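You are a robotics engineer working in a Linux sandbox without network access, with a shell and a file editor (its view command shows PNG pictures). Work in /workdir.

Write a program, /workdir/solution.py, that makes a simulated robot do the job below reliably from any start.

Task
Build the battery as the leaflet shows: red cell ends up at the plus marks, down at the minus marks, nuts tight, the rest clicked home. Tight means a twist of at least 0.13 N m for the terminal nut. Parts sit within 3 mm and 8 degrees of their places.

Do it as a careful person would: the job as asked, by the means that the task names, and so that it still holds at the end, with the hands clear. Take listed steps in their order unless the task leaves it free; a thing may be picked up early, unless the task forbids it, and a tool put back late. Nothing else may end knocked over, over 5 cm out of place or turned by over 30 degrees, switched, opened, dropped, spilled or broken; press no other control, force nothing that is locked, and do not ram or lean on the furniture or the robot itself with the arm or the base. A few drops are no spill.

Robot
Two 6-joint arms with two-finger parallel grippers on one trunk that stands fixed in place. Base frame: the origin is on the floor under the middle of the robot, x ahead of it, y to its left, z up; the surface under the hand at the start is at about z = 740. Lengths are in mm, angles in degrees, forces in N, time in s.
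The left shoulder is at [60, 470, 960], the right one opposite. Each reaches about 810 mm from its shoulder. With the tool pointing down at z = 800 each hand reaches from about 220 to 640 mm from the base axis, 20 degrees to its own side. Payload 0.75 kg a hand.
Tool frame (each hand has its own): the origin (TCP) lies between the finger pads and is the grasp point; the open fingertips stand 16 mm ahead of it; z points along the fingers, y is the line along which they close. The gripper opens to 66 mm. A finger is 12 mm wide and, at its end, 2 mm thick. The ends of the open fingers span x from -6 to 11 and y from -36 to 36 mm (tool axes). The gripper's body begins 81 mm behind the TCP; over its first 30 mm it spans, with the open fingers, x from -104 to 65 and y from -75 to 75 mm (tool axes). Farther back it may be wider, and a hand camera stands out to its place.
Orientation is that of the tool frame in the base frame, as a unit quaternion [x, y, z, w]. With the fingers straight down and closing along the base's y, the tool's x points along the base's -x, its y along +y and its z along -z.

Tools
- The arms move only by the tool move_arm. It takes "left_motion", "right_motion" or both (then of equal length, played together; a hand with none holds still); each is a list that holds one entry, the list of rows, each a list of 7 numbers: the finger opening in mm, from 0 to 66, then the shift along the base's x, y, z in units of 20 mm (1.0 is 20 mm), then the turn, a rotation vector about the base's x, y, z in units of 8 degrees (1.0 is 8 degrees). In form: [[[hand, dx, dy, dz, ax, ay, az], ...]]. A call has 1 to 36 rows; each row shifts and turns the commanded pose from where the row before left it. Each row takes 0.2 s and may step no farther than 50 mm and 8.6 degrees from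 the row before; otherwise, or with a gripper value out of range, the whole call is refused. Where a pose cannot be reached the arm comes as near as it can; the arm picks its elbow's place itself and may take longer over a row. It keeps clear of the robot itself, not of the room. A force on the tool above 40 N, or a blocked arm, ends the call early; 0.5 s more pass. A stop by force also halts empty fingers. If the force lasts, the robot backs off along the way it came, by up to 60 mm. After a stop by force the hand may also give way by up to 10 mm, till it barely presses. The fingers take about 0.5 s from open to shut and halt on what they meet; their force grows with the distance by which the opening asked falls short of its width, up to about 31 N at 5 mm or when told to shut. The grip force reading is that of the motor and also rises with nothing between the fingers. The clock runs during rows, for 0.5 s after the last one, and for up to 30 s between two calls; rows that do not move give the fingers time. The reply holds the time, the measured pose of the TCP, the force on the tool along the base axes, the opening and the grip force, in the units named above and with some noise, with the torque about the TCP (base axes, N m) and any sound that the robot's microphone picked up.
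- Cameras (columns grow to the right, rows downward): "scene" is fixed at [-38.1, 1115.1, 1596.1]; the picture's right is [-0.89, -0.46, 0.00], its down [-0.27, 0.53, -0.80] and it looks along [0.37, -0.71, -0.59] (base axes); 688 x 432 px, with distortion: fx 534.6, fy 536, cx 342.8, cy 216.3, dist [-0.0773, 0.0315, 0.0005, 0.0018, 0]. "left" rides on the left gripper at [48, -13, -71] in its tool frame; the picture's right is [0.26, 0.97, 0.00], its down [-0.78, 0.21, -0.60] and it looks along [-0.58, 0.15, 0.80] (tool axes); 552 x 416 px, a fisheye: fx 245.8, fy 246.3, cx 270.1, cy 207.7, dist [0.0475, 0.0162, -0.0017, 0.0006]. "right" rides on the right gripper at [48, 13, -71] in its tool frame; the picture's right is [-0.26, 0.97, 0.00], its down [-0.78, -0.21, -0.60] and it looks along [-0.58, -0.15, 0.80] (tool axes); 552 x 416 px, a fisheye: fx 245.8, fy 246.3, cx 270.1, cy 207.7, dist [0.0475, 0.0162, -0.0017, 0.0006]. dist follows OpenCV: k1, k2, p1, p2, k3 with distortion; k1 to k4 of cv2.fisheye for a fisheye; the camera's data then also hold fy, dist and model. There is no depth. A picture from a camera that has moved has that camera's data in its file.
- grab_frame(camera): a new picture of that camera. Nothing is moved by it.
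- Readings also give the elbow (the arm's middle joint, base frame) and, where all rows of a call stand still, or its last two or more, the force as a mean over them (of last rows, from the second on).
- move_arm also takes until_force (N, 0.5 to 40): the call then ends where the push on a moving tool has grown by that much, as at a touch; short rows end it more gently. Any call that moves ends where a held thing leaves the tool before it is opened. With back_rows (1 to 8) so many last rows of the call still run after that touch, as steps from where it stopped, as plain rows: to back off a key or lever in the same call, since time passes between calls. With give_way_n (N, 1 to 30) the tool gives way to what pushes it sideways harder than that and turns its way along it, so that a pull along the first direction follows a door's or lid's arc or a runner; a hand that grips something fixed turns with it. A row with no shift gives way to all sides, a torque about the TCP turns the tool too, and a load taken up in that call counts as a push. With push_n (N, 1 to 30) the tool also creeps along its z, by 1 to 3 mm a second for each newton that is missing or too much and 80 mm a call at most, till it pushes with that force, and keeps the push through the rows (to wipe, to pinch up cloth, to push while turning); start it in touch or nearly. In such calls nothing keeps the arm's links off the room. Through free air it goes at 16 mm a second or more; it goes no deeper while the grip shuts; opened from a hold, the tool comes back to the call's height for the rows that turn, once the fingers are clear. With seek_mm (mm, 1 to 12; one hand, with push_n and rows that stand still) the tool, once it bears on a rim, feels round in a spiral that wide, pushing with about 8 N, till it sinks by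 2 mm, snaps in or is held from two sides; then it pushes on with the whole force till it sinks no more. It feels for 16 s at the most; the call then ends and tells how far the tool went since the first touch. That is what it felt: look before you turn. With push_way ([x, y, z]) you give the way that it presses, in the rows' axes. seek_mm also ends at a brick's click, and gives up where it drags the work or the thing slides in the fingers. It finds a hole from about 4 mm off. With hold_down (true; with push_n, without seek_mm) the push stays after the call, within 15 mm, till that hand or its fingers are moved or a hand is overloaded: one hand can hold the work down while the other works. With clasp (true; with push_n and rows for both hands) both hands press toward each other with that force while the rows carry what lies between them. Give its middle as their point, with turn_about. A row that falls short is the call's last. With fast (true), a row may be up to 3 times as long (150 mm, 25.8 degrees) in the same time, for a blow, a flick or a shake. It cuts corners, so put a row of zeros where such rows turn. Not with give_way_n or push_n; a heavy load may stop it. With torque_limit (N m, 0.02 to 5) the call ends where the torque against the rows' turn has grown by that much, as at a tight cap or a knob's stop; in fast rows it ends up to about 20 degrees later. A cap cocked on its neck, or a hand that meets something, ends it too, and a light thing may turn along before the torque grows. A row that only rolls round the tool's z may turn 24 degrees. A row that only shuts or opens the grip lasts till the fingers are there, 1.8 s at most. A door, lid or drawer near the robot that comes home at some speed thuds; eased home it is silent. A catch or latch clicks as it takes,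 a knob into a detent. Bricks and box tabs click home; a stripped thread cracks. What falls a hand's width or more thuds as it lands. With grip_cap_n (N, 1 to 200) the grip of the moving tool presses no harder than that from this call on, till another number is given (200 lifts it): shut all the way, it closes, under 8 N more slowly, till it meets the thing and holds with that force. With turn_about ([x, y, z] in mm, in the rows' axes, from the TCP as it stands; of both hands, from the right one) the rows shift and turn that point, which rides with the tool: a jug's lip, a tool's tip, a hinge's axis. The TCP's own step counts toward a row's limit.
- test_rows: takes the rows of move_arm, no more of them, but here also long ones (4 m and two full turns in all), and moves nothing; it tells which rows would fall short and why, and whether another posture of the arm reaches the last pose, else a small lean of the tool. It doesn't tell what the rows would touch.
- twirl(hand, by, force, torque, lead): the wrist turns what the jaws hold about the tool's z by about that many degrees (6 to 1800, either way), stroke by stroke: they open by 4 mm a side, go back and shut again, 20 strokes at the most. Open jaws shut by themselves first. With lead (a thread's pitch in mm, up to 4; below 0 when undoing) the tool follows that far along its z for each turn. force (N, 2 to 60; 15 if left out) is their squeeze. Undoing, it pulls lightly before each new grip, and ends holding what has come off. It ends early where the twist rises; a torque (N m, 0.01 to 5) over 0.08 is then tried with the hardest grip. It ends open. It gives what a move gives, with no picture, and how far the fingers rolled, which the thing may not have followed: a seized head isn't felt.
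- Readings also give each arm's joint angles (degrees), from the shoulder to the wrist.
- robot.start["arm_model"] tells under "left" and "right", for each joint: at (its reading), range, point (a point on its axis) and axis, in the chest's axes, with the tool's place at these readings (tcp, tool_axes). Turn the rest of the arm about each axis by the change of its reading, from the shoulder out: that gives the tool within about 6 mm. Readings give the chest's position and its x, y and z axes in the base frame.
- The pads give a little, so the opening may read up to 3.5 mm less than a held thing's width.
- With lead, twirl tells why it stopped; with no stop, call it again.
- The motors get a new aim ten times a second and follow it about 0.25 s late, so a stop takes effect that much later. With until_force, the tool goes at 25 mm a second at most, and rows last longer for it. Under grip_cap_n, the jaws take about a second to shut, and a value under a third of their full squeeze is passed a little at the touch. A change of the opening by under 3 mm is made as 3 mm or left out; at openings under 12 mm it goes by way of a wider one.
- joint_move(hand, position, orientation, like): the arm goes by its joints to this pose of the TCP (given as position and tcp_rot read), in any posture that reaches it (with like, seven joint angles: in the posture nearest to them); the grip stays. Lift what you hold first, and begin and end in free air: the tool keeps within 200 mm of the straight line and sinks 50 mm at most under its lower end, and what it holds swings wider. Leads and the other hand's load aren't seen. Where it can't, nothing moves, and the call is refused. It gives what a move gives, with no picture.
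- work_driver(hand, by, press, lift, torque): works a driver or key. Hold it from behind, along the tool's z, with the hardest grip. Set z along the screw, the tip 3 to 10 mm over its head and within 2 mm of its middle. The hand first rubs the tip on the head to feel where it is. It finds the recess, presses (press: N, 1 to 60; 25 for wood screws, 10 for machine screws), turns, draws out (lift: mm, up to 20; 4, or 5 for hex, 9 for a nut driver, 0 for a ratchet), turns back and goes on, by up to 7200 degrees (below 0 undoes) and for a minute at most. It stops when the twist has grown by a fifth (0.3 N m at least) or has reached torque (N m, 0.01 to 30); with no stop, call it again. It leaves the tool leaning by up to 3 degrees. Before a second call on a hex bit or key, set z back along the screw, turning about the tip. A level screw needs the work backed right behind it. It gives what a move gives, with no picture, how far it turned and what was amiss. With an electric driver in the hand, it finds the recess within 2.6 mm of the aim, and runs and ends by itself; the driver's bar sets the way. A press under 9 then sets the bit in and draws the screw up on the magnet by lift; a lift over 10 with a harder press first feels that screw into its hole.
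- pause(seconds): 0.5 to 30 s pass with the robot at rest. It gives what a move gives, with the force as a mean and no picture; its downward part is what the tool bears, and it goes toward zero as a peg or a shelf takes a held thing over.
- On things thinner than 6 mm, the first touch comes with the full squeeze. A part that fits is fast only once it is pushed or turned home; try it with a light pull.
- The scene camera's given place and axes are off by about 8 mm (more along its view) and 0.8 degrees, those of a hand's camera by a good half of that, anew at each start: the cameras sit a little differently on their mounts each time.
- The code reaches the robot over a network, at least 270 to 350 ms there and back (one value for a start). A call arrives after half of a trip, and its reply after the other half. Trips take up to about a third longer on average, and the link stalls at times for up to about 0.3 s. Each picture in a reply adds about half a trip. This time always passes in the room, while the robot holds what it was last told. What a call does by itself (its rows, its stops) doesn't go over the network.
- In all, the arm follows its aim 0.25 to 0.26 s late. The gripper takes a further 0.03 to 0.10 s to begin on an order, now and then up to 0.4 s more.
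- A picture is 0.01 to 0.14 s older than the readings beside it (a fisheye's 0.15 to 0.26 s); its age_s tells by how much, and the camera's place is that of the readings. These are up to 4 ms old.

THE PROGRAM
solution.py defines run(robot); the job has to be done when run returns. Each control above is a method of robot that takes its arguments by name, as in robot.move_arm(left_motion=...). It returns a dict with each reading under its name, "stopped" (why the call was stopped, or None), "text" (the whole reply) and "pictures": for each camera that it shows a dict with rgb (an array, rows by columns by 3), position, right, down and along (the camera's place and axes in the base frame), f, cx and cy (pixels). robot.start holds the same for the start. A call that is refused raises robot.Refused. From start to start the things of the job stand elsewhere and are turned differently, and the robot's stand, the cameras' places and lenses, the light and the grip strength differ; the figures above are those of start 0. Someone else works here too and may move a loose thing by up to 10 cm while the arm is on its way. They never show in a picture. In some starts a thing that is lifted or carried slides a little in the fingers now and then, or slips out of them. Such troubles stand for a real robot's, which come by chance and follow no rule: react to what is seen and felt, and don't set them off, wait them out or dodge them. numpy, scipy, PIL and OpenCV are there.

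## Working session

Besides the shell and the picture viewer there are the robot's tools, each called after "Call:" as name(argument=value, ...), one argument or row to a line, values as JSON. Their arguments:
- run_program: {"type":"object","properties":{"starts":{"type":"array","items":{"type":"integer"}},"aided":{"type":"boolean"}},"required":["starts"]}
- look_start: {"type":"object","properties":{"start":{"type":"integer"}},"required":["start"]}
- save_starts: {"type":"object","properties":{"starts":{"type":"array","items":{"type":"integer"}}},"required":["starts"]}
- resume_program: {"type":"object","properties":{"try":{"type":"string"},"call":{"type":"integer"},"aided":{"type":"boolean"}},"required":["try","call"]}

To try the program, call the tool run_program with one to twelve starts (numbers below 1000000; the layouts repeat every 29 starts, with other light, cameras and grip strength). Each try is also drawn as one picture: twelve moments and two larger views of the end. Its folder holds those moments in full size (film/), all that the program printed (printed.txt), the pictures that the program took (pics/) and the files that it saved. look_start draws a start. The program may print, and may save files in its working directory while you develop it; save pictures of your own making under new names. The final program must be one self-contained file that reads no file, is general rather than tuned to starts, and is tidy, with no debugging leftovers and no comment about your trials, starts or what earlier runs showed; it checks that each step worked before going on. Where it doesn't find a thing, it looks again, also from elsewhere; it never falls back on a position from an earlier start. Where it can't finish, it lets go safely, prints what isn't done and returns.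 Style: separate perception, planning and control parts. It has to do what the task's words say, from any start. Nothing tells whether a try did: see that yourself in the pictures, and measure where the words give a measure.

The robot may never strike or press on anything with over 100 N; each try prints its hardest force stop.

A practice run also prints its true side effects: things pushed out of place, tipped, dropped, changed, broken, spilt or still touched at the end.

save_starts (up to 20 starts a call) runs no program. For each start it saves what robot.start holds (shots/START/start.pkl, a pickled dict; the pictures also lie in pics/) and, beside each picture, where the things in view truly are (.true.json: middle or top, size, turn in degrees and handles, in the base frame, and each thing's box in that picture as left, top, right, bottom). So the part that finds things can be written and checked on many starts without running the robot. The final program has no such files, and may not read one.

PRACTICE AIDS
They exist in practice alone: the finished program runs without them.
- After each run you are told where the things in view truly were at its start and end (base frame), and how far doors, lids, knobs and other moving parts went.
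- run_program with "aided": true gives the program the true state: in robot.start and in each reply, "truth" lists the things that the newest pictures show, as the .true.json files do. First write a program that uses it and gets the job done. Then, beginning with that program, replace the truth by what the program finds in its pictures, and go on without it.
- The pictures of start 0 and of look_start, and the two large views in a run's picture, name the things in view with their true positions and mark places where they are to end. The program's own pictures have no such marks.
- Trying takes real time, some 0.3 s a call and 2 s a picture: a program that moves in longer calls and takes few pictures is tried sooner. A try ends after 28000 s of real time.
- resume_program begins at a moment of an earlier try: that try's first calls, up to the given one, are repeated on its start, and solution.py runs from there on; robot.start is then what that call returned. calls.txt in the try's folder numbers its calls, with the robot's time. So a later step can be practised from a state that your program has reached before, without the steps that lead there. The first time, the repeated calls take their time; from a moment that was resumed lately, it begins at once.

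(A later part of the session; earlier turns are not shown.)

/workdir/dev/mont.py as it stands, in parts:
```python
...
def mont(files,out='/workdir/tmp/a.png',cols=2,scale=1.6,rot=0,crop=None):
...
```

```bash
cd /workdir; cat dev/lib.py dev/x.py dev/cam.py dev/mont.py; cat solution.py
```

```text
"""all of src/ in one namespace, for development"""
import glob as _g, pickle, json, time, sys
for _f in sorted(_g.glob('/workdir/src/*.py')):
    exec(compile(open(_f).read(),_f,'exec'))
np.set_printoptions(precision=2,suppress=True,linewidth=170)
def read_pose(o,h): return pose(o[h+'_position'],Rotation.from_quat(o[h+'_tcp_rot']).as_matrix())
def pic_pose(p):
    u,_,v=np.linalg.svd(np.column_stack([p['right'],p['down'],p['along']])); return pose(p['position'],u@v)
def draw(view,sets,scale=2,crop=None,gamma=.8):
    im=(255*np.clip(view.rgb/255,0,1)**gamma).astype(np.uint8)
    im=cv2.resize(im,None,fx=scale,fy=scale,interpolation=cv2.INTER_CUBIC)
    for uv,col in sets:
        for u in uv:
            if np.isfinite(u).all() and abs(u).max()<5000: cv2.circle(im,tuple(int(round(x)) for x in ((u+.5)*scale-.5)*8),9,col,-1,cv2.LINE_AA,3)
    if crop is not None:
        x0,y0,x1,y1=[int(c*scale) for c in crop]; im=im[max(y0,0):y1,max(x0,0):x1]
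    return im
def sheet(ims,cols=2,out='/workdir/tmp/a.png'):
    h=max(i.shape[0] for i in ims); w=max(i.shape[1] for i in ims)
    W=np.zeros((h*((len(ims)+cols-1)//cols),w*min(cols,len(ims)),3),np.uint8)
    for k,i in enumerate(ims): W[k//cols*h:k//cols*h+i.shape[0],k%cols*w:k%cols*w+i.shape[1]]=i
    cv2.imwrite(out,W[...,::-1])
PAL=[(220,0,0),(0,150,0),(0,0,230),(200,140,0),(170,0,200),(0,160,170),(90,90,90)]
def plot(series,w=320,h=300,title='',bold=None):
    """series: list of (x,y)"""
    im=np.full((h,w,3),255,np.uint8)
    X=np.concatenate([s[0] for s in series]); Y=np.concatenate([s[1] for s in series])
    x0,x1,y0,y1=np.nanmin(X),np.nanmax(X)+1e-6,np.nanmin(Y),np.nanmax(Y)+1e-6
    f=lambda x,y:(int(35+(x-x0)/(x1-x0)*(w-45)),int(h-20-(y-y0)/(y1-y0)*(h-40)))
    def ticks(a,b):
        st=min([s for s in (.1,.2,.5,1,2,5,10,20,50,100,200,500) if (b-a)/s<8] or [1000]); return np.arange(np.ceil(a/st)*st,b,st)
    for t in ticks(x0,x1): cv2.line(im,f(t,y0),f(t,y1),(220,220,220)); cv2.putText(im,'%g'%round(t,2),(f(t,y0)[0]-8,h-5),0,.38,(0,0,0))
    for t in ticks(y0,y1): cv2.line(im,f(x0,t),f(x1,t),(220,220,220)); cv2.putText(im,'%g'%round(t,2),(2,f(x0,t)[1]+4),0,.38,(0,0,0))
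    for k,(x,y) in enumerate(series):
        P=[f(a,b) for a,b in zip(x,y) if np.isfinite(a+b)]
        cv2.polylines(im,[np.array(P)],False,PAL[k%7],2 if k==bold else 1,cv2.LINE_AA)
        for p in P: cv2.circle(im,p,2 if k==bold else 1,PAL[k%7],-1)
    cv2.putText(im,title,(40,12),0,.45,(0,0,0)); return im
"""exploration helpers"""
import numpy as np, time, json, pickle
from scipy.spatial.transform import Rotation as Rot
D=np.diag([-1.,1,-1])
SH={'left':np.array([60,470,960.]),'right':np.array([60,-470,960.])}
L1,L2,L3,OFF=305.9,300.,199.7,11.24
CAMP={'left':np.array([48,-13,-71.]),'right':np.array([48,13,-71.])}
def rv(v): return Rot.from_rotvec(np.array(v,float),degrees=True).as_matrix()
def rz(a): return rv([0,0,a])
def ry(a): return rv([0,a,0])
def rx(a): return rv([a,0,0])
def logr(R): return Rot.from_matrix(R).as_rotvec(degrees=True)
def reach(h,p,R):
    w=p-R[:,2]*L3-SH[h]; r=np.hypot(w[0],w[1]); d=np.linalg.norm(w)
    if d>L1+L2-3: return False
    a=np.degrees(np.arctan2(r,w[2])-np.arccos((L1**2+d*d-L2**2)/(2*L1*d)))-OFF
    return a<69
class X:
    def __init__(s,robot):
        s.r=robot; s.o=robot.start; s.P={}; s.R={}; s.g={}
        for h in SH: s.sync(h); s.g[h]=min(66,s.o[h+'_grip_width']+.1)
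        s.log=[]
    def pos(s,h): return np.array(s.o[h+'_position'],float)
    def rot(s,h): return Rot.from_quat(s.o[h+'_tcp_rot']).as_matrix()
    def sync(s,h): s.P[h]=s.pos(h); s.R[h]=s.rot(h)
    def extra(s):
        return [l for l in s.o['text'].split('\n') if not l.startswith(('left_','right_','chest','t:','left joints','right joints'))]
    def show(s,h,tag=''):
        o=s.o
        print(tag,h,'t',o['t'],'p',s.pos(h),'err',np.round(s.pos(h)-s.P[h],1),np.round(logr(s.rot(h)@s.R[h].T),1),'F',o.get(h+'_mean force',o[h+'_force']),'w',o[h+'_grip_width'],o[h+'_gripper_force'],o['stopped'],s.extra())
    def go(s,h,p=None,R=None,g=None,step=35,tail=2,quiet=False,**k):
        p=s.P[h] if p is None else np.array(p,float); R=s.R[h] if R is None else R
        if g is not None: s.g[h]=g
        d=p-s.P[h]; w=logr(R@s.R[h].T)
        n=int(max(np.ceil(np.linalg.norm(d)/step),np.ceil(np.linalg.norm(w)/8),1))
        rows=[[s.g[h],*(d/n/20),*(w/n/8)]]*n+[[s.g[h],0,0,0,0,0,0]]*tail
        s.o=s.r.move_arm(**{h+'_motion':[[list(map(float,x)) for x in rows]]},**k)
        s.P[h]=p; s.R[h]=R
        if not quiet: s.show(h)
        if s.o['stopped'] or 'out of reach' in s.o['text']: s.sync(h)
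        return s.o
    def pic(s,c,tag=''):
        t=time.time(); o=s.r.grab_frame(camera=c)
        s.log.append((tag,c,o)); return o
    def save(s): pickle.dump(s.log,open('log.pkl','wb'))
    def look(s,h,t,dist,yaw,tilt,tag='',off=10):
        """put target t on a ray 'off' degrees above picture middle; tilt leans the fingers along heading yaw"""
        R=rz(yaw)@ry(-tilt)@D
        a=np.radians(36-off); ray=R@np.array([-np.sin(a),(0.1 if h=='left' else -.1),np.cos(a)]); ray/=np.linalg.norm(ray)
        p=np.array(t)-ray*dist-R@CAMP[h]
        if not reach(h,p,R): print('unreachable',tag,p); return
        s.go(h,p,R); return s.pic(h,tag)
import numpy as np, cv2
def axes(c): return np.column_stack([c['right'],c['down'],c['along']])
def proj_cam(c,X):
    X=np.asarray(X,float); k=c['dist']
    if c['model']=='fisheye':
        r=np.hypot(X[...,0],X[...,1]); th=np.arctan2(r,X[...,2]); t2=th*th
        s=th*(1+t2*(k[0]+t2*(k[1]+t2*(k[2]+t2*k[3]))))/np.maximum(r,1e-9)
        x,y=X[...,0]*s,X[...,1]*s
    else:
        a,b=X[...,0]/X[...,2],X[...,1]/X[...,2]; r2=a*a+b*b; f=1+r2*(k[0]+r2*(k[1]+r2*k[4]))
        x=a*f+2*k[2]*a*b+k[3]*(r2+2*a*a); y=b*f+k[2]*(r2+2*b*b)+2*k[3]*a*b
    return np.stack([c['f']*x+c['cx'],c['fy']*y+c['cy']],-1)
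def proj(c,X): return proj_cam(c,(np.asarray(X,float)-c['position'])@axes(c))
def ortho(c,x0,x1,y0,y1,z,res):
    xs=np.arange(x1,x0,-res); ys=np.arange(y1,y0,-res)
    G=np.stack([*np.meshgrid(xs,ys,indexing='ij'),np.full((len(xs),len(ys)),z)],-1)
    uv=proj(c,G).astype(np.float32)
    return cv2.remap(c['rgb'],uv[...,0],uv[...,1],cv2.INTER_CUBIC)
import sys
from PIL import Image, ImageDraw
def mont(files,out='/workdir/tmp/a.png',cols=2,scale=1.6,rot=0,crop=None):
    ims=[Image.open(f).convert('RGB') for f in files]
    if crop: ims=[i.crop(crop) for i in ims]
    ims=[i.rotate(rot).resize((int(i.width*scale),int(i.height*scale)),Image.LANCZOS) for i in ims]
    w=max(i.width for i in ims);h=max(i.height for i in ims)
    W=Image.new('RGB',(w*cols,h*((len(ims)+cols-1)//cols)))
    for k,i in enumerate(ims):
        ImageDraw.Draw(i).text((4,4),files[k].split('/')[-1],fill=(255,0,255))
        W.paste(i,((k%cols)*w,(k//cols)*h))
    W.save(out)
import sys; sys.path.insert(0,'/workdir/dev')
from x import *
import lib
def run(robot):
    sys.stdout=open('log.txt','w')
    x=X(robot); h='left'
    x.go('right',[300,-330,950],D)
    x.go(h,[310,20,872],rz(-90)@D); x.go(h)
    q0=lib.joints_for(h,lib.pose(x.P[h],x.R[h])); out=[]
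    for j in range(6):
        a=[1.5,1.5,2,2.5,2.5,2.5][j]
        seq=np.r_[np.linspace(0,1,4)[1:],np.linspace(1,-1,9)[1:],np.linspace(-1,1,9)[1:],.5,0]*a
        for k,d in enumerate(seq):
            q=q0.copy(); q[j]+=d; T=lib.forward(h,q)
            o=x.go(h,T[:3,3],T[:3,:3],tail=1,quiet=True)
            p=x.r.grab_frame(camera=h)['pictures'][h] if k in (2,4,6,8,10,12,14,16,18) else None
            out.append((j,q,{a:b for a,b in o.items() if a not in('truth','text')},p))
    pickle.dump(out,open('hyst.pkl','wb'))
    sys.stdout.flush()
```

View /workdir/start0/pics/000_scene.png

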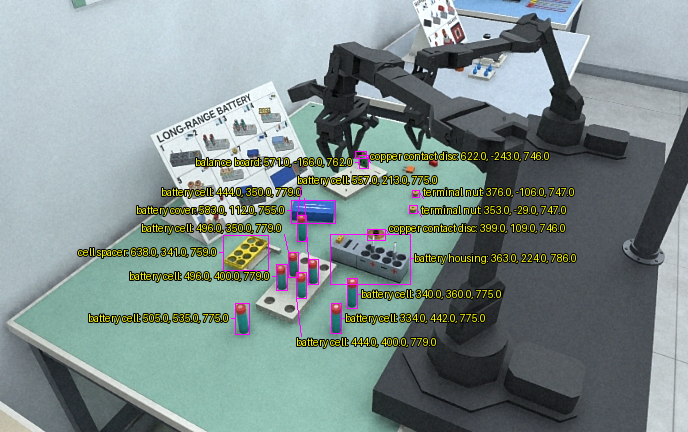

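```bash
cd /workdir; cat tmp/tab.py; python tmp/tab.py | head -150; ls runs/005_start0 runs/005_start0/pics; cat shots/0/pics/000_scene.true.json | head -60
```

```text
import json,glob,pickle,collections
import numpy as np
for s in range(29):
    th={}
    for c in ['scene','left','right']:
        for t in json.load(open(f'shots/{s}/pics/000_{c}.true.json'))['things']:
            th[(t['name'],tuple(t['centre']))]=t
    by=collections.defaultdict(list)
    for (n,c),t in th.items(): by[n].append(t)
    print('== ',s)
    for n in sorted(by):
        if n=='battery cell':
            print('  cell',[tuple(int(x) for x in t['centre']) for t in by[n]], set(t['tilt'] for t in by[n]))
        else:
            print('  ',n[:14],[(tuple(int(x) for x in t['centre']),int(t['yaw']),t['tilt']) for t in by[n]],end=';')
    print()
==  0
   balance board [((571, -166, 762), -106, 0)];  cell [(334, 442, 775), (444, 400, 779), (444, 350, 779), (340, 360, 775), (505, 535, 775), (496, 400, 779), (496, 350, 779), (557, 213, 775)] {0}
   battery cover [((583, 112, 755), 22, 0)];   battery housin [((363, 224, 786), 1, 0)];   cell spacer [((638, 341, 759), 91, 0)];   copper contact [((399, 109, 746), -145, 0), ((622, -243, 746), -76, 0)];   terminal nut [((353, -29, 747), -117, 0), ((376, -106, 747), 106, 0)];
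==  1
   balance board [((550, -257, 762), -90, 0)];  cell [(384, 372, 775), (402, 317, 775), (431, 192, 775), (512, 208, 775), (713, 290, 775), (554, 369, 779), (554, 319, 779), (613, 203, 775)] {0}
   battery cover [((655, -87, 755), 54, 0)];   battery housin [((603, 107, 786), 166, 0)];   cell spacer [((401, 39, 746), 133, 0)];   copper contact [((711, -344, 746), -127, 0), ((512, -15, 746), 142, 0)];   terminal nut [((414, -90, 747), 159, 0), ((434, -138, 747), -30, 0)];
==  2
   balance board [((482, -378, 762), -95, 0)];  cell [(356, 335, 775), (415, 245, 779), (419, 195, 779), (423, 145, 779), (684, 342, 775), (500, 286, 775), (460, 88, 775), (475, 149, 779)] {0}
   battery cover [((660, -387, 755), 66, 0)];   battery housin [((583, -94, 786), -170, 0)];   cell spacer [((395, -59, 746), 85, 0)];   copper contact [((305, -208, 746), -178, 0), ((310, -351, 746), -169, 0)];   terminal nut [((435, -236, 761), -95, 0), ((396, -271, 750), 91, 90)];
==  3
   balance board [((508, -382, 762), -95, 0)];  cell [(469, 332, 775), (444, 200, 779), (298, 147, 775), (298, 69, 775), (414, 312, 775), (496, 150, 779), (496, 100, 779)] {0}
   battery cover [((702, -494, 755), 45, 0)];   battery housin [((499, -34, 786), -169, 0)];   blade fuse [((456, -444, 744), -170, 90)];   cell spacer [((704, 239, 746), -158, 0)];   copper contact [((343, -232, 746), 13, 0), ((568, -187, 746), 141, 0)];   terminal nut [((427, -155, 747), -179, 0), ((364, -303, 747), -20, 0)];
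==  4
   balance board [((534, -220, 762), -93, 0)];  cell [(579, 469, 775), (296, 277, 775), (344, 346, 775), (282, 215, 775), (578, 400, 775), (496, 350, 779), (496, 300, 779), (498, 64, 775)] {0}
   battery cover [((328, 26, 755), -124, 0)];   battery housin [((587, 79, 786), -70, 0)];   cell spacer [((370, 160, 746), -179, 0)];   copper contact [((610, -333, 746), -80, 0), ((305, -309, 746), -92, 0)];   terminal nut [((414, -39, 747), 157, 0), ((467, -73, 761), 111, 0)];
==  5
   balance board [((570, -331, 762), -91, 0)];  cell [(225, 195, 775), (458, 308, 779), (443, 120, 775), (453, 208, 779), (513, 355, 779), (510, 305, 779), (508, 255, 779), (530, 146, 775)] {0}
   battery cover [((654, -307, 755), -102, 0)];   battery housin [((345, 4, 786), -9, 0)];   cell spacer [((664, 344, 755), -38, 19)];   copper contact [((565, 45, 746), -83, 0), ((447, -298, 746), -174, 0)];   terminal nut [((420, -91, 747), 93, 0), ((406, -127, 747), -174, 0)];
==  6
   balance board [((487, -342, 762), -108, 0)];  cell [(377, 341, 775), (294, 258, 775), (382, 131, 775), (444, 200, 779), (507, 443, 775), (496, 300, 779), (496, 250, 779), (496, 200, 779)] {0}
   battery cover [((732, -303, 755), 149, 0)];   battery housin [((580, 41, 786), 28, 0)];   cell spacer [((598, 235, 757), -170, 13)];   copper contact [((520, -167, 754), -164, 22), ((604, -137, 746), -166, 0)];   terminal nut [((382, -78, 747), 82, 0), ((343, -237, 747), -135, 0)];
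==  7
   balance board [((488, -218, 762), -90, 0)];  cell [(330, 466, 775), (259, 298, 775), (444, 350, 779), (446, 180, 775), (496, 450, 779), (496, 400, 779), (496, 350, 779), (547, 207, 775)] {0}
   battery cover [((593, -77, 755), 87, 0)];   battery housin [((560, 75, 786), -153, 0)];   cell spacer [((585, 280, 759), -14, 13)];   copper contact [((567, -340, 746), -176, 0), ((332, 116, 746), 176, 0)];   terminal nut [((345, -81, 747), -58, 0), ((381, -209, 747), 174, 0)];
==  8
   balance board [((500, -307, 762), -90, 0)];  cell [(408, 466, 775), (273, 305, 775), (243, 225, 775), (433, 186, 779), (400, 401, 775), (491, 375, 775), (483, 237, 779), (485, 187, 779)] {0}
   battery cover [((594, -162, 755), 115, 0)];   battery housin [((475, 4, 786), -171, 0)];   cell spacer [((582, 121, 746), -79, 0)];   copper contact [((332, 7, 746), -140, 0), ((228, -149, 746), -59, 0)];   terminal nut [((441, -156, 761), -116, 0), ((398, -216, 747), 99, 0)];
==  9
   balance board [((496, -338, 762), -96, 0)];  cell [(356, 300, 775), (283, 140, 775), (378, 211, 775), (365, 158, 775), (461, 416, 775), (496, 300, 779), (496, 250, 779), (437, 147, 775)] {0}
   battery cover [((648, -270, 755), -61, 0)];   battery housin [((612, 57, 786), 66, 0)];   cell spacer [((602, 353, 758), -107, 10)];   copper contact [((367, 28, 746), 176, 0), ((456, -4, 746), 35, 0)];   terminal nut [((394, -57, 747), 12, 0), ((361, -112, 747), -28, 0)];
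==  10
   balance board [((517, -214, 762), -87, 0)];  cell [(268, 332, 775), (331, 284, 775), (444, 350, 779), (359, 197, 775), (573, 455, 775), (496, 400, 779), (532, 314, 775), (622, 178, 775)] {0}
   battery cover [((322, 82, 755), 55, 0)];   battery housin [((485, 160, 786), -100, 0)];   cell spacer [((619, 24, 746), 83, 0)];   copper contact [((343, -79, 746), -33, 0), ((337, -205, 746), 5, 0)];   terminal nut [((419, -135, 747), -62, 0), ((369, -146, 747), 130, 0)];
==  11
   balance board [((500, -307, 762), -90, 0)];  cell [(326, 294, 775), (294, 170, 775), (444, 250, 779), (325, 83, 775), (496, 350, 779), (496, 300, 779), (496, 250, 779), (531, 181, 775)] {0}
   battery cover [((592, -179, 755), -104, 0)];   battery housin [((562, 14, 786), 88, 0)];   cell spacer [((449, 474, 746), -142, 0)];   copper contact [((350, -14, 746), 30, 0), ((623, -359, 746), 62, 0)];   terminal nut [((352, -191, 747), -163, 0), ((401, -218, 747), -3, 0)];
==  12
   balance board [((523, -190, 762), -100, 0)];  cell [(444, 450, 779), (444, 400, 779), (456, 234, 775), (380, 308, 775), (558, 470, 775), (496, 400, 779), (609, 236, 775), (522, 98, 775)] {0}
   battery cover [((739, -232, 755), -16, 0)];   battery housin [((350, 134, 786), 27, 0)];   cell spacer [((655, 461, 755), 42, 9)];   copper contact [((321, -66, 746), -78, 0), ((368, -204, 746), -157, 0)];   terminal nut [((472, 27, 747), 122, 0), ((485, 10, 747), 35, 180)];
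==  13
   balance board [((535, -176, 762), -80, 0)];  cell [(260, 407, 775), (336, 426, 775), (354, 383, 775), (341, 207, 775), (455, 518, 775), (496, 400, 779), (496, 350, 779), (485, 244, 775)] {0}
   battery cover [((427, -308, 755), 174, 0)];   battery housin [((487, 151, 786), -15, 0)];   cell spacer [((603, 419, 758), 129, 11)];   copper contact [((686, -263, 746), 156, 0), ((597, 52, 746), 113, 0)];   terminal nut [((361, -29, 747), -62, 0), ((393, -74, 747), 52, 0)];
==  14
   balance board [((497, -218, 762), -90, 0)];  cell [(418, 548, 775), (447, 394, 779), (288, 313, 775), (342, 305, 775), (544, 568, 775), (499, 394, 779), (500, 344, 779), (501, 294, 779)] {0}
   battery cover [((689, -164, 755), 104, 0)];   battery housin [((349, 144, 786), 99, 0)];   cell spacer [((602, 88, 746), 33, 0)];   copper contact [((477, 146, 746), 39, 0), ((594, -243, 746), -65, 0)];   terminal nut [((474, -44, 747), 175, 0), ((367, -96, 747), -126, 0)];
==  15
   balance board [((525, -310, 762), -96, 0)];  cell [(357, 368, 775), (452, 305, 779), (339, 206, 775), (356, 161, 775), (483, 424, 775), (504, 304, 779), (504, 254, 779), (517, 154, 775)] {0}
   battery cover [((535, 47, 755), -110, 0)];   battery housin [((358, 31, 786), 178, 0)];   cell spacer [((650, 341, 746), 124, 0)];   copper contact [((625, -388, 746), -88, 0), ((375, -282, 746), -149, 0)];   terminal nut [((342, -160, 747), -105, 0), ((363, -216, 747), 80, 0)];
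==  16
   balance board [((544, -230, 762), -86, 0)];  cell [(408, 406, 775), (290, 313, 775), (341, 195, 775), (371, 138, 775), (460, 414, 775), (496, 300, 779), (496, 250, 779), (426, 140, 775)] {0}
   battery cover [((636, -220, 755), -87, 0)];   battery housin [((567, 33, 786), -47, 0)];   cell spacer [((604, 339, 755), 22, 10)];   copper contact [((380, 17, 746), 42, 0), ((636, -379, 746), -6, 0)];   terminal nut [((387, -66, 747), -167, 0), ((354, -194, 747), 127, 0)];
==  17
   balance board [((561, -285, 762), -75, 0)];  cell [(444, 350, 779), (318, 200, 775), (444, 250, 779), (443, 112, 775), (621, 355, 775), (496, 300, 779), (496, 250, 779), (427, 67, 775)] {0}
   battery cover [((325, -155, 755), -166, 0)];   battery housin [((526, -2, 786), -107, 0)];   cell spacer [((301, 134, 746), 3, 0)];   copper contact [((332, 2, 746), 26, 0), ((365, -322, 746), 109, 0)];   terminal nut [((467, -169, 761), -75, 0), ((521, -235, 761), -18, 0)];
==  18
   balance board [((549, -194, 762), -89, 0)];  cell [(310, 407, 775), (482, 406, 779), (528, 237, 775), (378, 117, 775), (540, 450, 779), (534, 400, 779), (528, 350, 779), (522, 301, 779)] {0}
   battery cover [((687, -190, 755), -178, 0)];   battery housin [((525, 92, 786), -157, 0)];   cell spacer [((668, 250, 753), 95, 7)];   copper contact [((515, -132, 759), -45, 0), ((604, -333, 746), -23, 0)];   terminal nut [((453, -86, 747), -160, 0), ((397, -143, 747), 13, 0)];
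==  19
   balance board [((494, -292, 762), -86, 0)];  cell [(230, 344, 775), (344, 250, 775), (348, 130, 775), (506, -17, 775), (504, 346, 779), (504, 296, 779), (504, 246, 779), (504, 196, 779)] {0}
   battery cover [((598, -118, 755), -59, 0)];   battery housin [((320, 21, 786), -171, 0)];   cell spacer [((603, 34, 746), 66, 0)];   copper contact [((566, -464, 746), -6, 0), ((244, -89, 746), -132, 0)];   terminal nut [((441, -138, 761), -29, 0), ((397, -251, 747), 151, 0)];
==  20
   balance board [((504, -298, 762), -110, 0)];  cell [(444, 350, 779), (444, 300, 779), (386, 262, 775), (444, 200, 779), (621, 416, 775), (496, 300, 779), (496, 250, 779), (595, 43, 775)] {0}
   battery cover [((609, -35, 755), 17, 0)];   battery housin [((364, 79, 786), 136, 0)];   cell spacer [((610, 258, 757), 167, 9)];   copper contact [((340, -384, 746), -6, 0), ((327, -215, 746), -68, 0)];   terminal nut [((458, -127, 750), 154, 90), ((478, -220, 761), 40, 0)];
==  21
   balance board [((500, -357, 762), -90, 0)];  cell [(427, 376, 775), (444, 250, 779), (350, 245, 775), (380, 109, 775), (691, 327, 775), (496, 250, 779), (496, 200, 779), (582, 117, 775)] {0}
   battery cover [((733, -428, 755), 51, 0)];   battery housin [((570, -20, 786), 133, 0)];   cell spacer [((341, 1, 746), -123, 0)];   copper contact [((468, -459, 746), 172, 0), ((582, -197, 746), -71, 0)];   terminal nut [((407, -119, 747), 157, 0), ((470, -147, 747), -30, 0)];
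==  22
   balance board [((415, -332, 762), -98, 0)];  cell [(444, 350, 779), (444, 300, 779), (345, 247, 775), (312, 178, 775), (581, 366, 775), (496, 300, 779), (496, 250, 779), (496, 200, 779)] {0}
   battery cover [((587, -22, 755), -90, 0)];   battery housin [((412, 47, 786), 111, 0)];   cell spacer [((689, 288, 759), 157, 16)];   copper contact [((477, -198, 753), 114, 21), ((487, -102, 746), 8, 0)];   terminal nut [((400, -258, 761), -163, 0), ((345, -290, 761), 3, 0)];
==  23
   balance board [((507, -282, 762), -92, 0)];  cell [(460, 430, 775), (287, 232, 775), (297, 191, 775), (439, 82, 775), (496, 350, 779), (496, 300, 779), (496, 250, 779), (369, 72, 775)] {0}
   battery cover [((679, -253, 755), 138, 0)];   battery housin [((555, -2, 786), -173, 0)];   cell spacer [((591, 223, 758), 104, 11)];   copper contact [((406, -377, 746), 165, 0), ((341, -66, 746), -153, 0)];   terminal nut [((371, -245, 747), 23, 0), ((452, -256, 761), -178, 0)];
==  24
   balance board [((538, -320, 762), -95, 0)];  cell [(285, 292, 775), (332, 286, 775), (369, 126, 775), (452, 94, 775), (545, 359, 779), (615, 357, 775), (543, 259, 779), (509, 71, 775)] {0}
   battery cover [((640, -226, 755), -89, 0)];   battery housin [((380, 28, 786), 0, 0)];   cell spacer [((646, 87, 746), -82, 0)];   copper contact [((517, -36, 746), 111, 0), ((731, -292, 746), 62, 0)];   terminal nut [((412, -164, 747), -123, 0), ((396, -286, 747), -74, 0)];
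==  25
   balance board [((500, -257, 762), -90, 0)];  cell [(476, 463, 775), (366, 320, 775), (444, 300, 779), (602, 119, 775), (496, 400, 779), (496, 350, 779), (496, 300, 779), (572, 75, 775)] {0}
   battery cover [((329, -69, 755), -71, 0)];   battery housin [((383, 101, 786), 170, 0)];   cell spacer [((592, 414, 746), 31, 0)];   copper contact [((498, -9, 746), -165, 0), ((421, -377, 746), 65, 0)];   terminal nut [((398, -69, 747), -89, 0), ((423, -129, 761), 166, 0)];
==  26
   balance board [((498, -220, 762), -113, 0)];  cell [(270, 448, 775), (270, 315, 775), (333, 409, 775), (371, 308, 775), (590, 466, 775), (496, 400, 779), (496, 350, 779), (495, 227, 775)] {0}
   battery cover [((590, 51, 755), -69, 0)];   battery housin [((430, 28, 786), -2, 0)];   cell spacer [((312, 182, 746), 43, 0)];   copper contact [((281, -57, 746), -176, 0), ((378, -134, 746), 135, 0)];   terminal nut [((476, -91, 761), -32, 0), ((425, -120, 747), -51, 180)];
==  27
   balance board [((512, -197, 762), -94, 0)];  cell [(342, 448, 775), (307, 300, 775), (444, 350, 779), (373, 294, 775), (650, 344, 775), (496, 400, 779), (496, 350, 779), (496, 300, 779)] {0}
   battery cover [((653, -70, 755), 97, 0)];   battery housin [((595, 161, 786), -131, 0)];   cell spacer [((406, 71, 746), -92, 0)];   copper contact [((428, 212, 746), -70, 0), ((634, -193, 746), -105, 0)];   terminal nut [((403, -47, 747), -151, 0), ((379, -110, 747), 51, 0)];
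==  28
   balance board [((507, -298, 762), -110, 0)];  cell [(417, 387, 775), (444, 300, 779), (351, 174, 775), (444, 200, 779), (496, 350, 779), (496, 300, 779), (496, 250, 779), (557, 145, 775)] {0}
   battery cover [((252, -160, 755), 99, 0)];   battery housin [((418, 76, 786), -164, 0)];   cell spacer [((601, 446, 746), 17, 0)];   copper contact [((662, -404, 746), 38, 0), ((723, -280, 746), 112, 0)];   terminal nut [((362, -147, 747), 63, 0), ((515, -157, 761), -159, 0)];
runs/005_start0:
calls.txt
film
film.png
log.pkl
pics
printed.txt
solution.py

runs/005_start0/pics:
000_left.json
000_left.png
000_right.json
000_right.png
000_scene.json
000_scene.png
006_left.json
006_left.png
010_left.json
010_left.png
013_left.json
013_left.png
015_left.json
015_left.png
017_left.json
017_left.png
020_scene.json
020_scene.png
022_right.json
022_right.png
025_right.json
025_right.png
029_right.json
029_right.png
031_right.json
031_right.png
{"time_s": 0.0, "things": [{"name": "battery housing", "centre": [363.0, 224.0, 786.0], "size": [182.0, 55.0, 92.0], "yaw": 1.0, "tilt": 0, "foot_top_z": [740.0, 832.0], "box": [330, 234, 410, 284]}, {"name": "battery cell", "centre": [334.0, 442.0, 775.0], "size": [21.0, 21.0, 70.0], "yaw": -61.0, "tilt": 0, "foot_top_z": [740.0, 810.0], "box": [331, 303, 341, 333]}, {"name": "battery cell", "centre": [444.0, 400.0, 779.0], "size": [21.0, 21.0, 70.0], "yaw": -90.0, "tilt": 0, "foot_top_z": [744.0, 814.0], "box": [296, 272, 306, 298]}, {"name": "battery cell", "centre": [444.0, 350.0, 779.0], "size": [21.0, 21.0, 70.0], "yaw": -90.0, "tilt": 0, "foot_top_z": [744.0, 814.0], "box": [308, 259, 318, 284]}, {"name": "battery cell", "centre": [340.0, 360.0, 775.0], "size": [21.0, 21.0, 70.0], "yaw": 100.0, "tilt": 0, "foot_top_z": [740.0, 810.0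], "box": [347, 278, 357, 308]}, {"name": "battery cell", "centre": [505.0, 535.0, 775.0], "size": [21.0, 21.0, 70.0], "yaw": 25.0, "tilt": 0, "foot_top_z": [740.0, 810.0], "box": [235, 303, 249, 334]}, {"name": "battery cell", "centre": [496.0, 400.0, 779.0], "size": [21.0, 21.0, 70.0], "yaw": -90.0, "tilt": 0, "foot_top_z": [744.0, 814.0], "box": [276, 264, 287, 290]}, {"name": "battery cell", "centre": [496.0, 350.0, 779.0], "size": [21.0, 21.0, 70.0], "yaw": -90.0, "tilt": 0, "foot_top_z": [744.0, 814.0], "box": [288, 252, 298, 277]}, {"name": "battery cell", "centre": [557.0, 213.0, 775.0], "size": [21.0, 21.0, 70.0], "yaw": -99.0, "tilt": 0, "foot_top_z": [740.0, 810.0], "box": [297, 215, 306, 241]}, {"name": "cell spacer", "centre": [638.0, 341.0, 759.0], "size": [112.0, 55.0, 13.0], "yaw": 91.0, "tilt": 0, "foot_top_z": [753.0, 766.0], "box": [223, 235, 268, 270]}, {"name": "copper contact disc", "centre": [399.0, 109.0, 746.0], "size": [45.0, 45.0, 11.0], "yaw": -145.0, "tilt": 0, "foot_top_z": [740.0, 751.0], "box": [367, 229, 385, 240]}, {"name": "copper contact disc", "centre": [622.0, -243.0, 746.0], "size": [45.0, 45.0, 11.0], "yaw": -76.0, "tilt": 0, "foot_top_z": [740.0, 751.0], "box": [355, 151, 366, 158]}, {"name": "terminal nut", "centre": [353.0, -29.0, 747.0], "size": [19.0, 19.0, 14.0], "yaw": -117.0, "tilt": 0, "foot_top_z": [740.0, 754.0], "box": [409, 205, 417, 213]}, {"name": "terminal nut", "centre": [376.0, -106.0, 747.0], "size": [19.0, 19.0, 14.0], "yaw": 106.0, "tilt": 0, "foot_top_z": [740.0, 754.0], "box": [412, 190, 419, 197]}, {"name": "battery cover", "centre": [583.0, 112.0, 755.0], "size": [112.0, 55.0, 30.0], "yaw": 22.0, "tilt": 0, "foot_top_z": [740.0, 770.0], "box": [291, 200, 335, 223]}, {"name": "balance board", "centre": [571.0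, -166.0, 762.0], "size": [8.0, 32.0, 42.0], "yaw": -106.0, "tilt": 0, "foot_top_z": [741.0, 783.0], "box": [359, 155, 368, 168]}]}
```

```bash
cd /workdir; ls runs/004_start0/pics runs/006_start0/pics | grep png; python - <<'E'
import sys; sys.path.insert(0,'dev')
from mont import mont
d='runs/005_start0/pics/'
mont([d+'006_left.png',d+'010_left.png',d+'013_left.png',d+'015_left.png',d+'017_left.png',d+'022_right.png',d+'025_right.png',d+'029_right.png',d+'031_right.png'],cols=3,scale=1.15)
E
```

```text
000_left.png
000_right.png
000_scene.png
002_left.png
004_left.png
007_left.png
009_left.png
012_left.png
014_left.png
015_scene.png
000_left.png
000_right.png
000_scene.png
005_left.png
007_left.png
010_left.png
012_left.png
015_left.png
017_left.png
019_left.png
022_left.png
024_left.png
027_left.png
029_left.png
032_left.png
034_left.png
037_left.png
039_left.png
042_left.png
044_left.png
046_left.png
049_left.png
052_left.png
057_left.png
059_left.png
062_left.png
064_left.png
066_left.png
069_left.png
071_right.png
074_right.png
076_right.png
078_right.png
081_right.png
083_right.png
```

View /workdir/tmp/a.png

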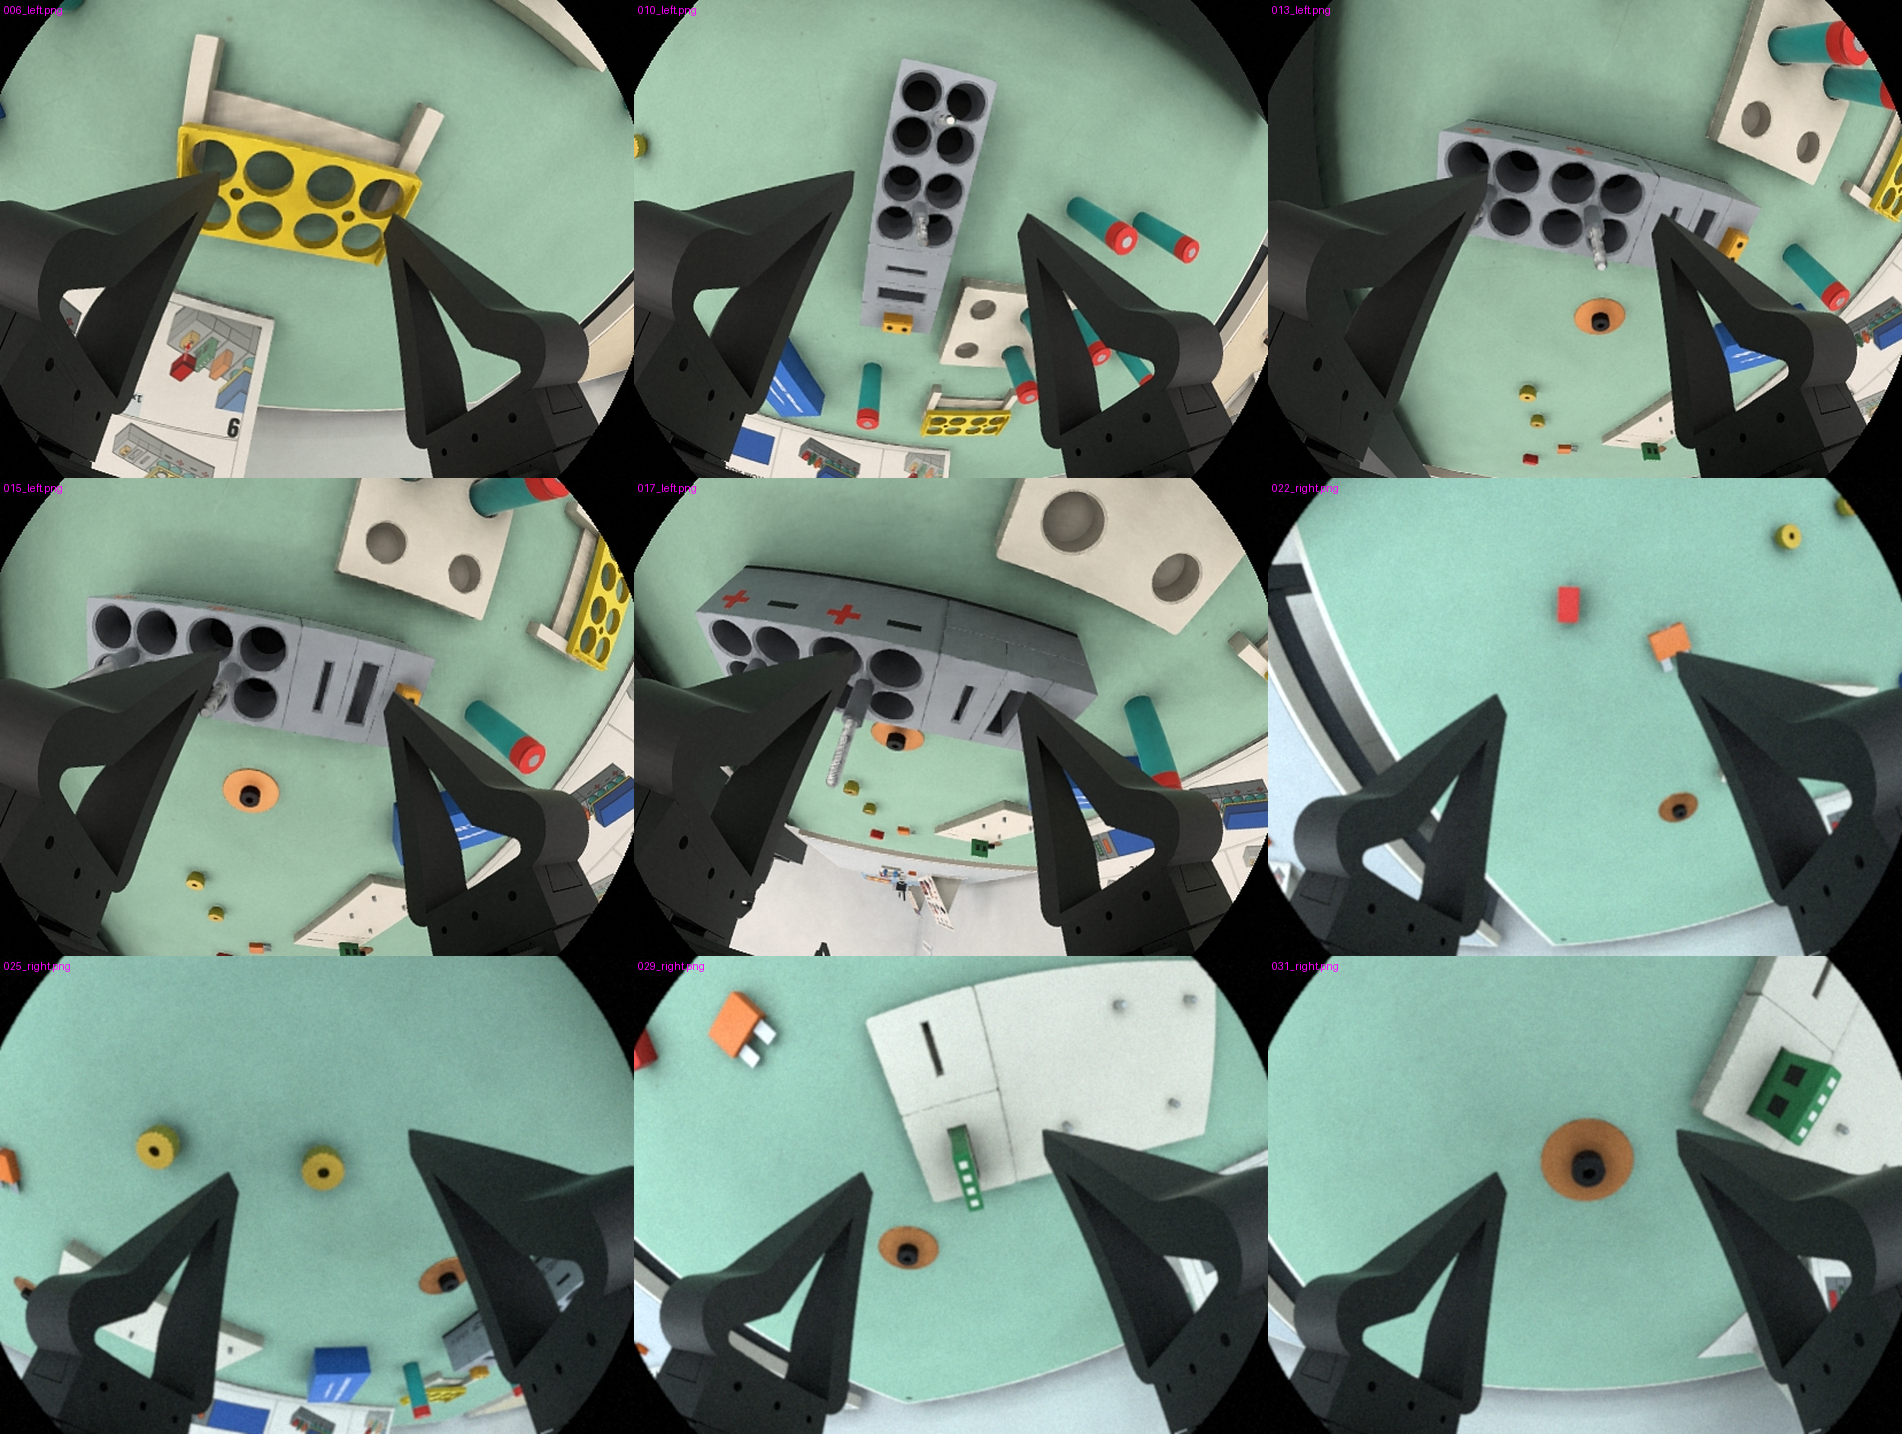

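```bash
cd /workdir; cat runs/004_start0/solution.py; python - <<'E'
import sys; sys.path.insert(0,'dev')
from mont import mont
d='runs/004_start0/pics/'
mont([d+x+'_left.png' for x in ('004','007','009','012')],cols=2,scale=1.7,rot=180)
E
```

```text
import numpy as np, time, os, sys
from scipy.spatial.transform import Rotation as Rot
def run(robot):
    print(os.getcwd(), os.listdir('.'), sys.version, os.cpu_count())
    print([a for a in dir(robot) if not a.startswith('_')])
    try: print(os.listdir('/workdir'))
    except Exception as e: print(e)
    s=robot.start
    P={h:np.array(s[h+'_position'],float) for h in ('left','right')}
    R={h:Rot.from_quat(s[h+'_tcp_rot']) for h in ('left','right')}
    D=Rot.from_quat([0,1,0,0])
    def go(h,p,r,g=66,step=30,tail=2):
        p=np.array(p,float); d=p-P[h]; w=(r*R[h].inv()).as_rotvec(degrees=True)
        n=int(max(np.ceil(np.linalg.norm(d)/step),np.ceil(np.linalg.norm(w)/8),1))
        rows=[[g,*(d/n/20),*(w/n/8)]]*n+[[g,0,0,0,0,0,0]]*tail
        t=time.time()
        o=robot.move_arm(**{h+'_motion':[[list(map(float,x)) for x in rows]]})
        P[h]=p;R[h]=r
        print('---',p,time.time()-t,list(o['pictures']),list(o)); print(o['text'])
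        return o
    go('left',[520,130,1050],Rot.from_euler('y',-20,degrees=True)*D)
    t=time.time();o=robot.grab_frame(camera='left');print(time.time()-t,o['text'])
    go('left',[650,130,980],Rot.from_euler('y',-20,degrees=True)*D)
    o=robot.grab_frame(camera='left')
    go('left',[690,200,950],Rot.from_euler('y',-20,degrees=True)*D)
    o=robot.grab_frame(camera='left')
    go('left',[690,100,950],Rot.from_euler('y',-20,degrees=True)*D)
    o=robot.grab_frame(camera='left')
    go('left',[360,224,950],D)
    o=robot.grab_frame(camera='left')
    go('left',[380,224,880],D)
    o=robot.grab_frame(camera='left')
    o=robot.grab_frame(camera='scene')
```

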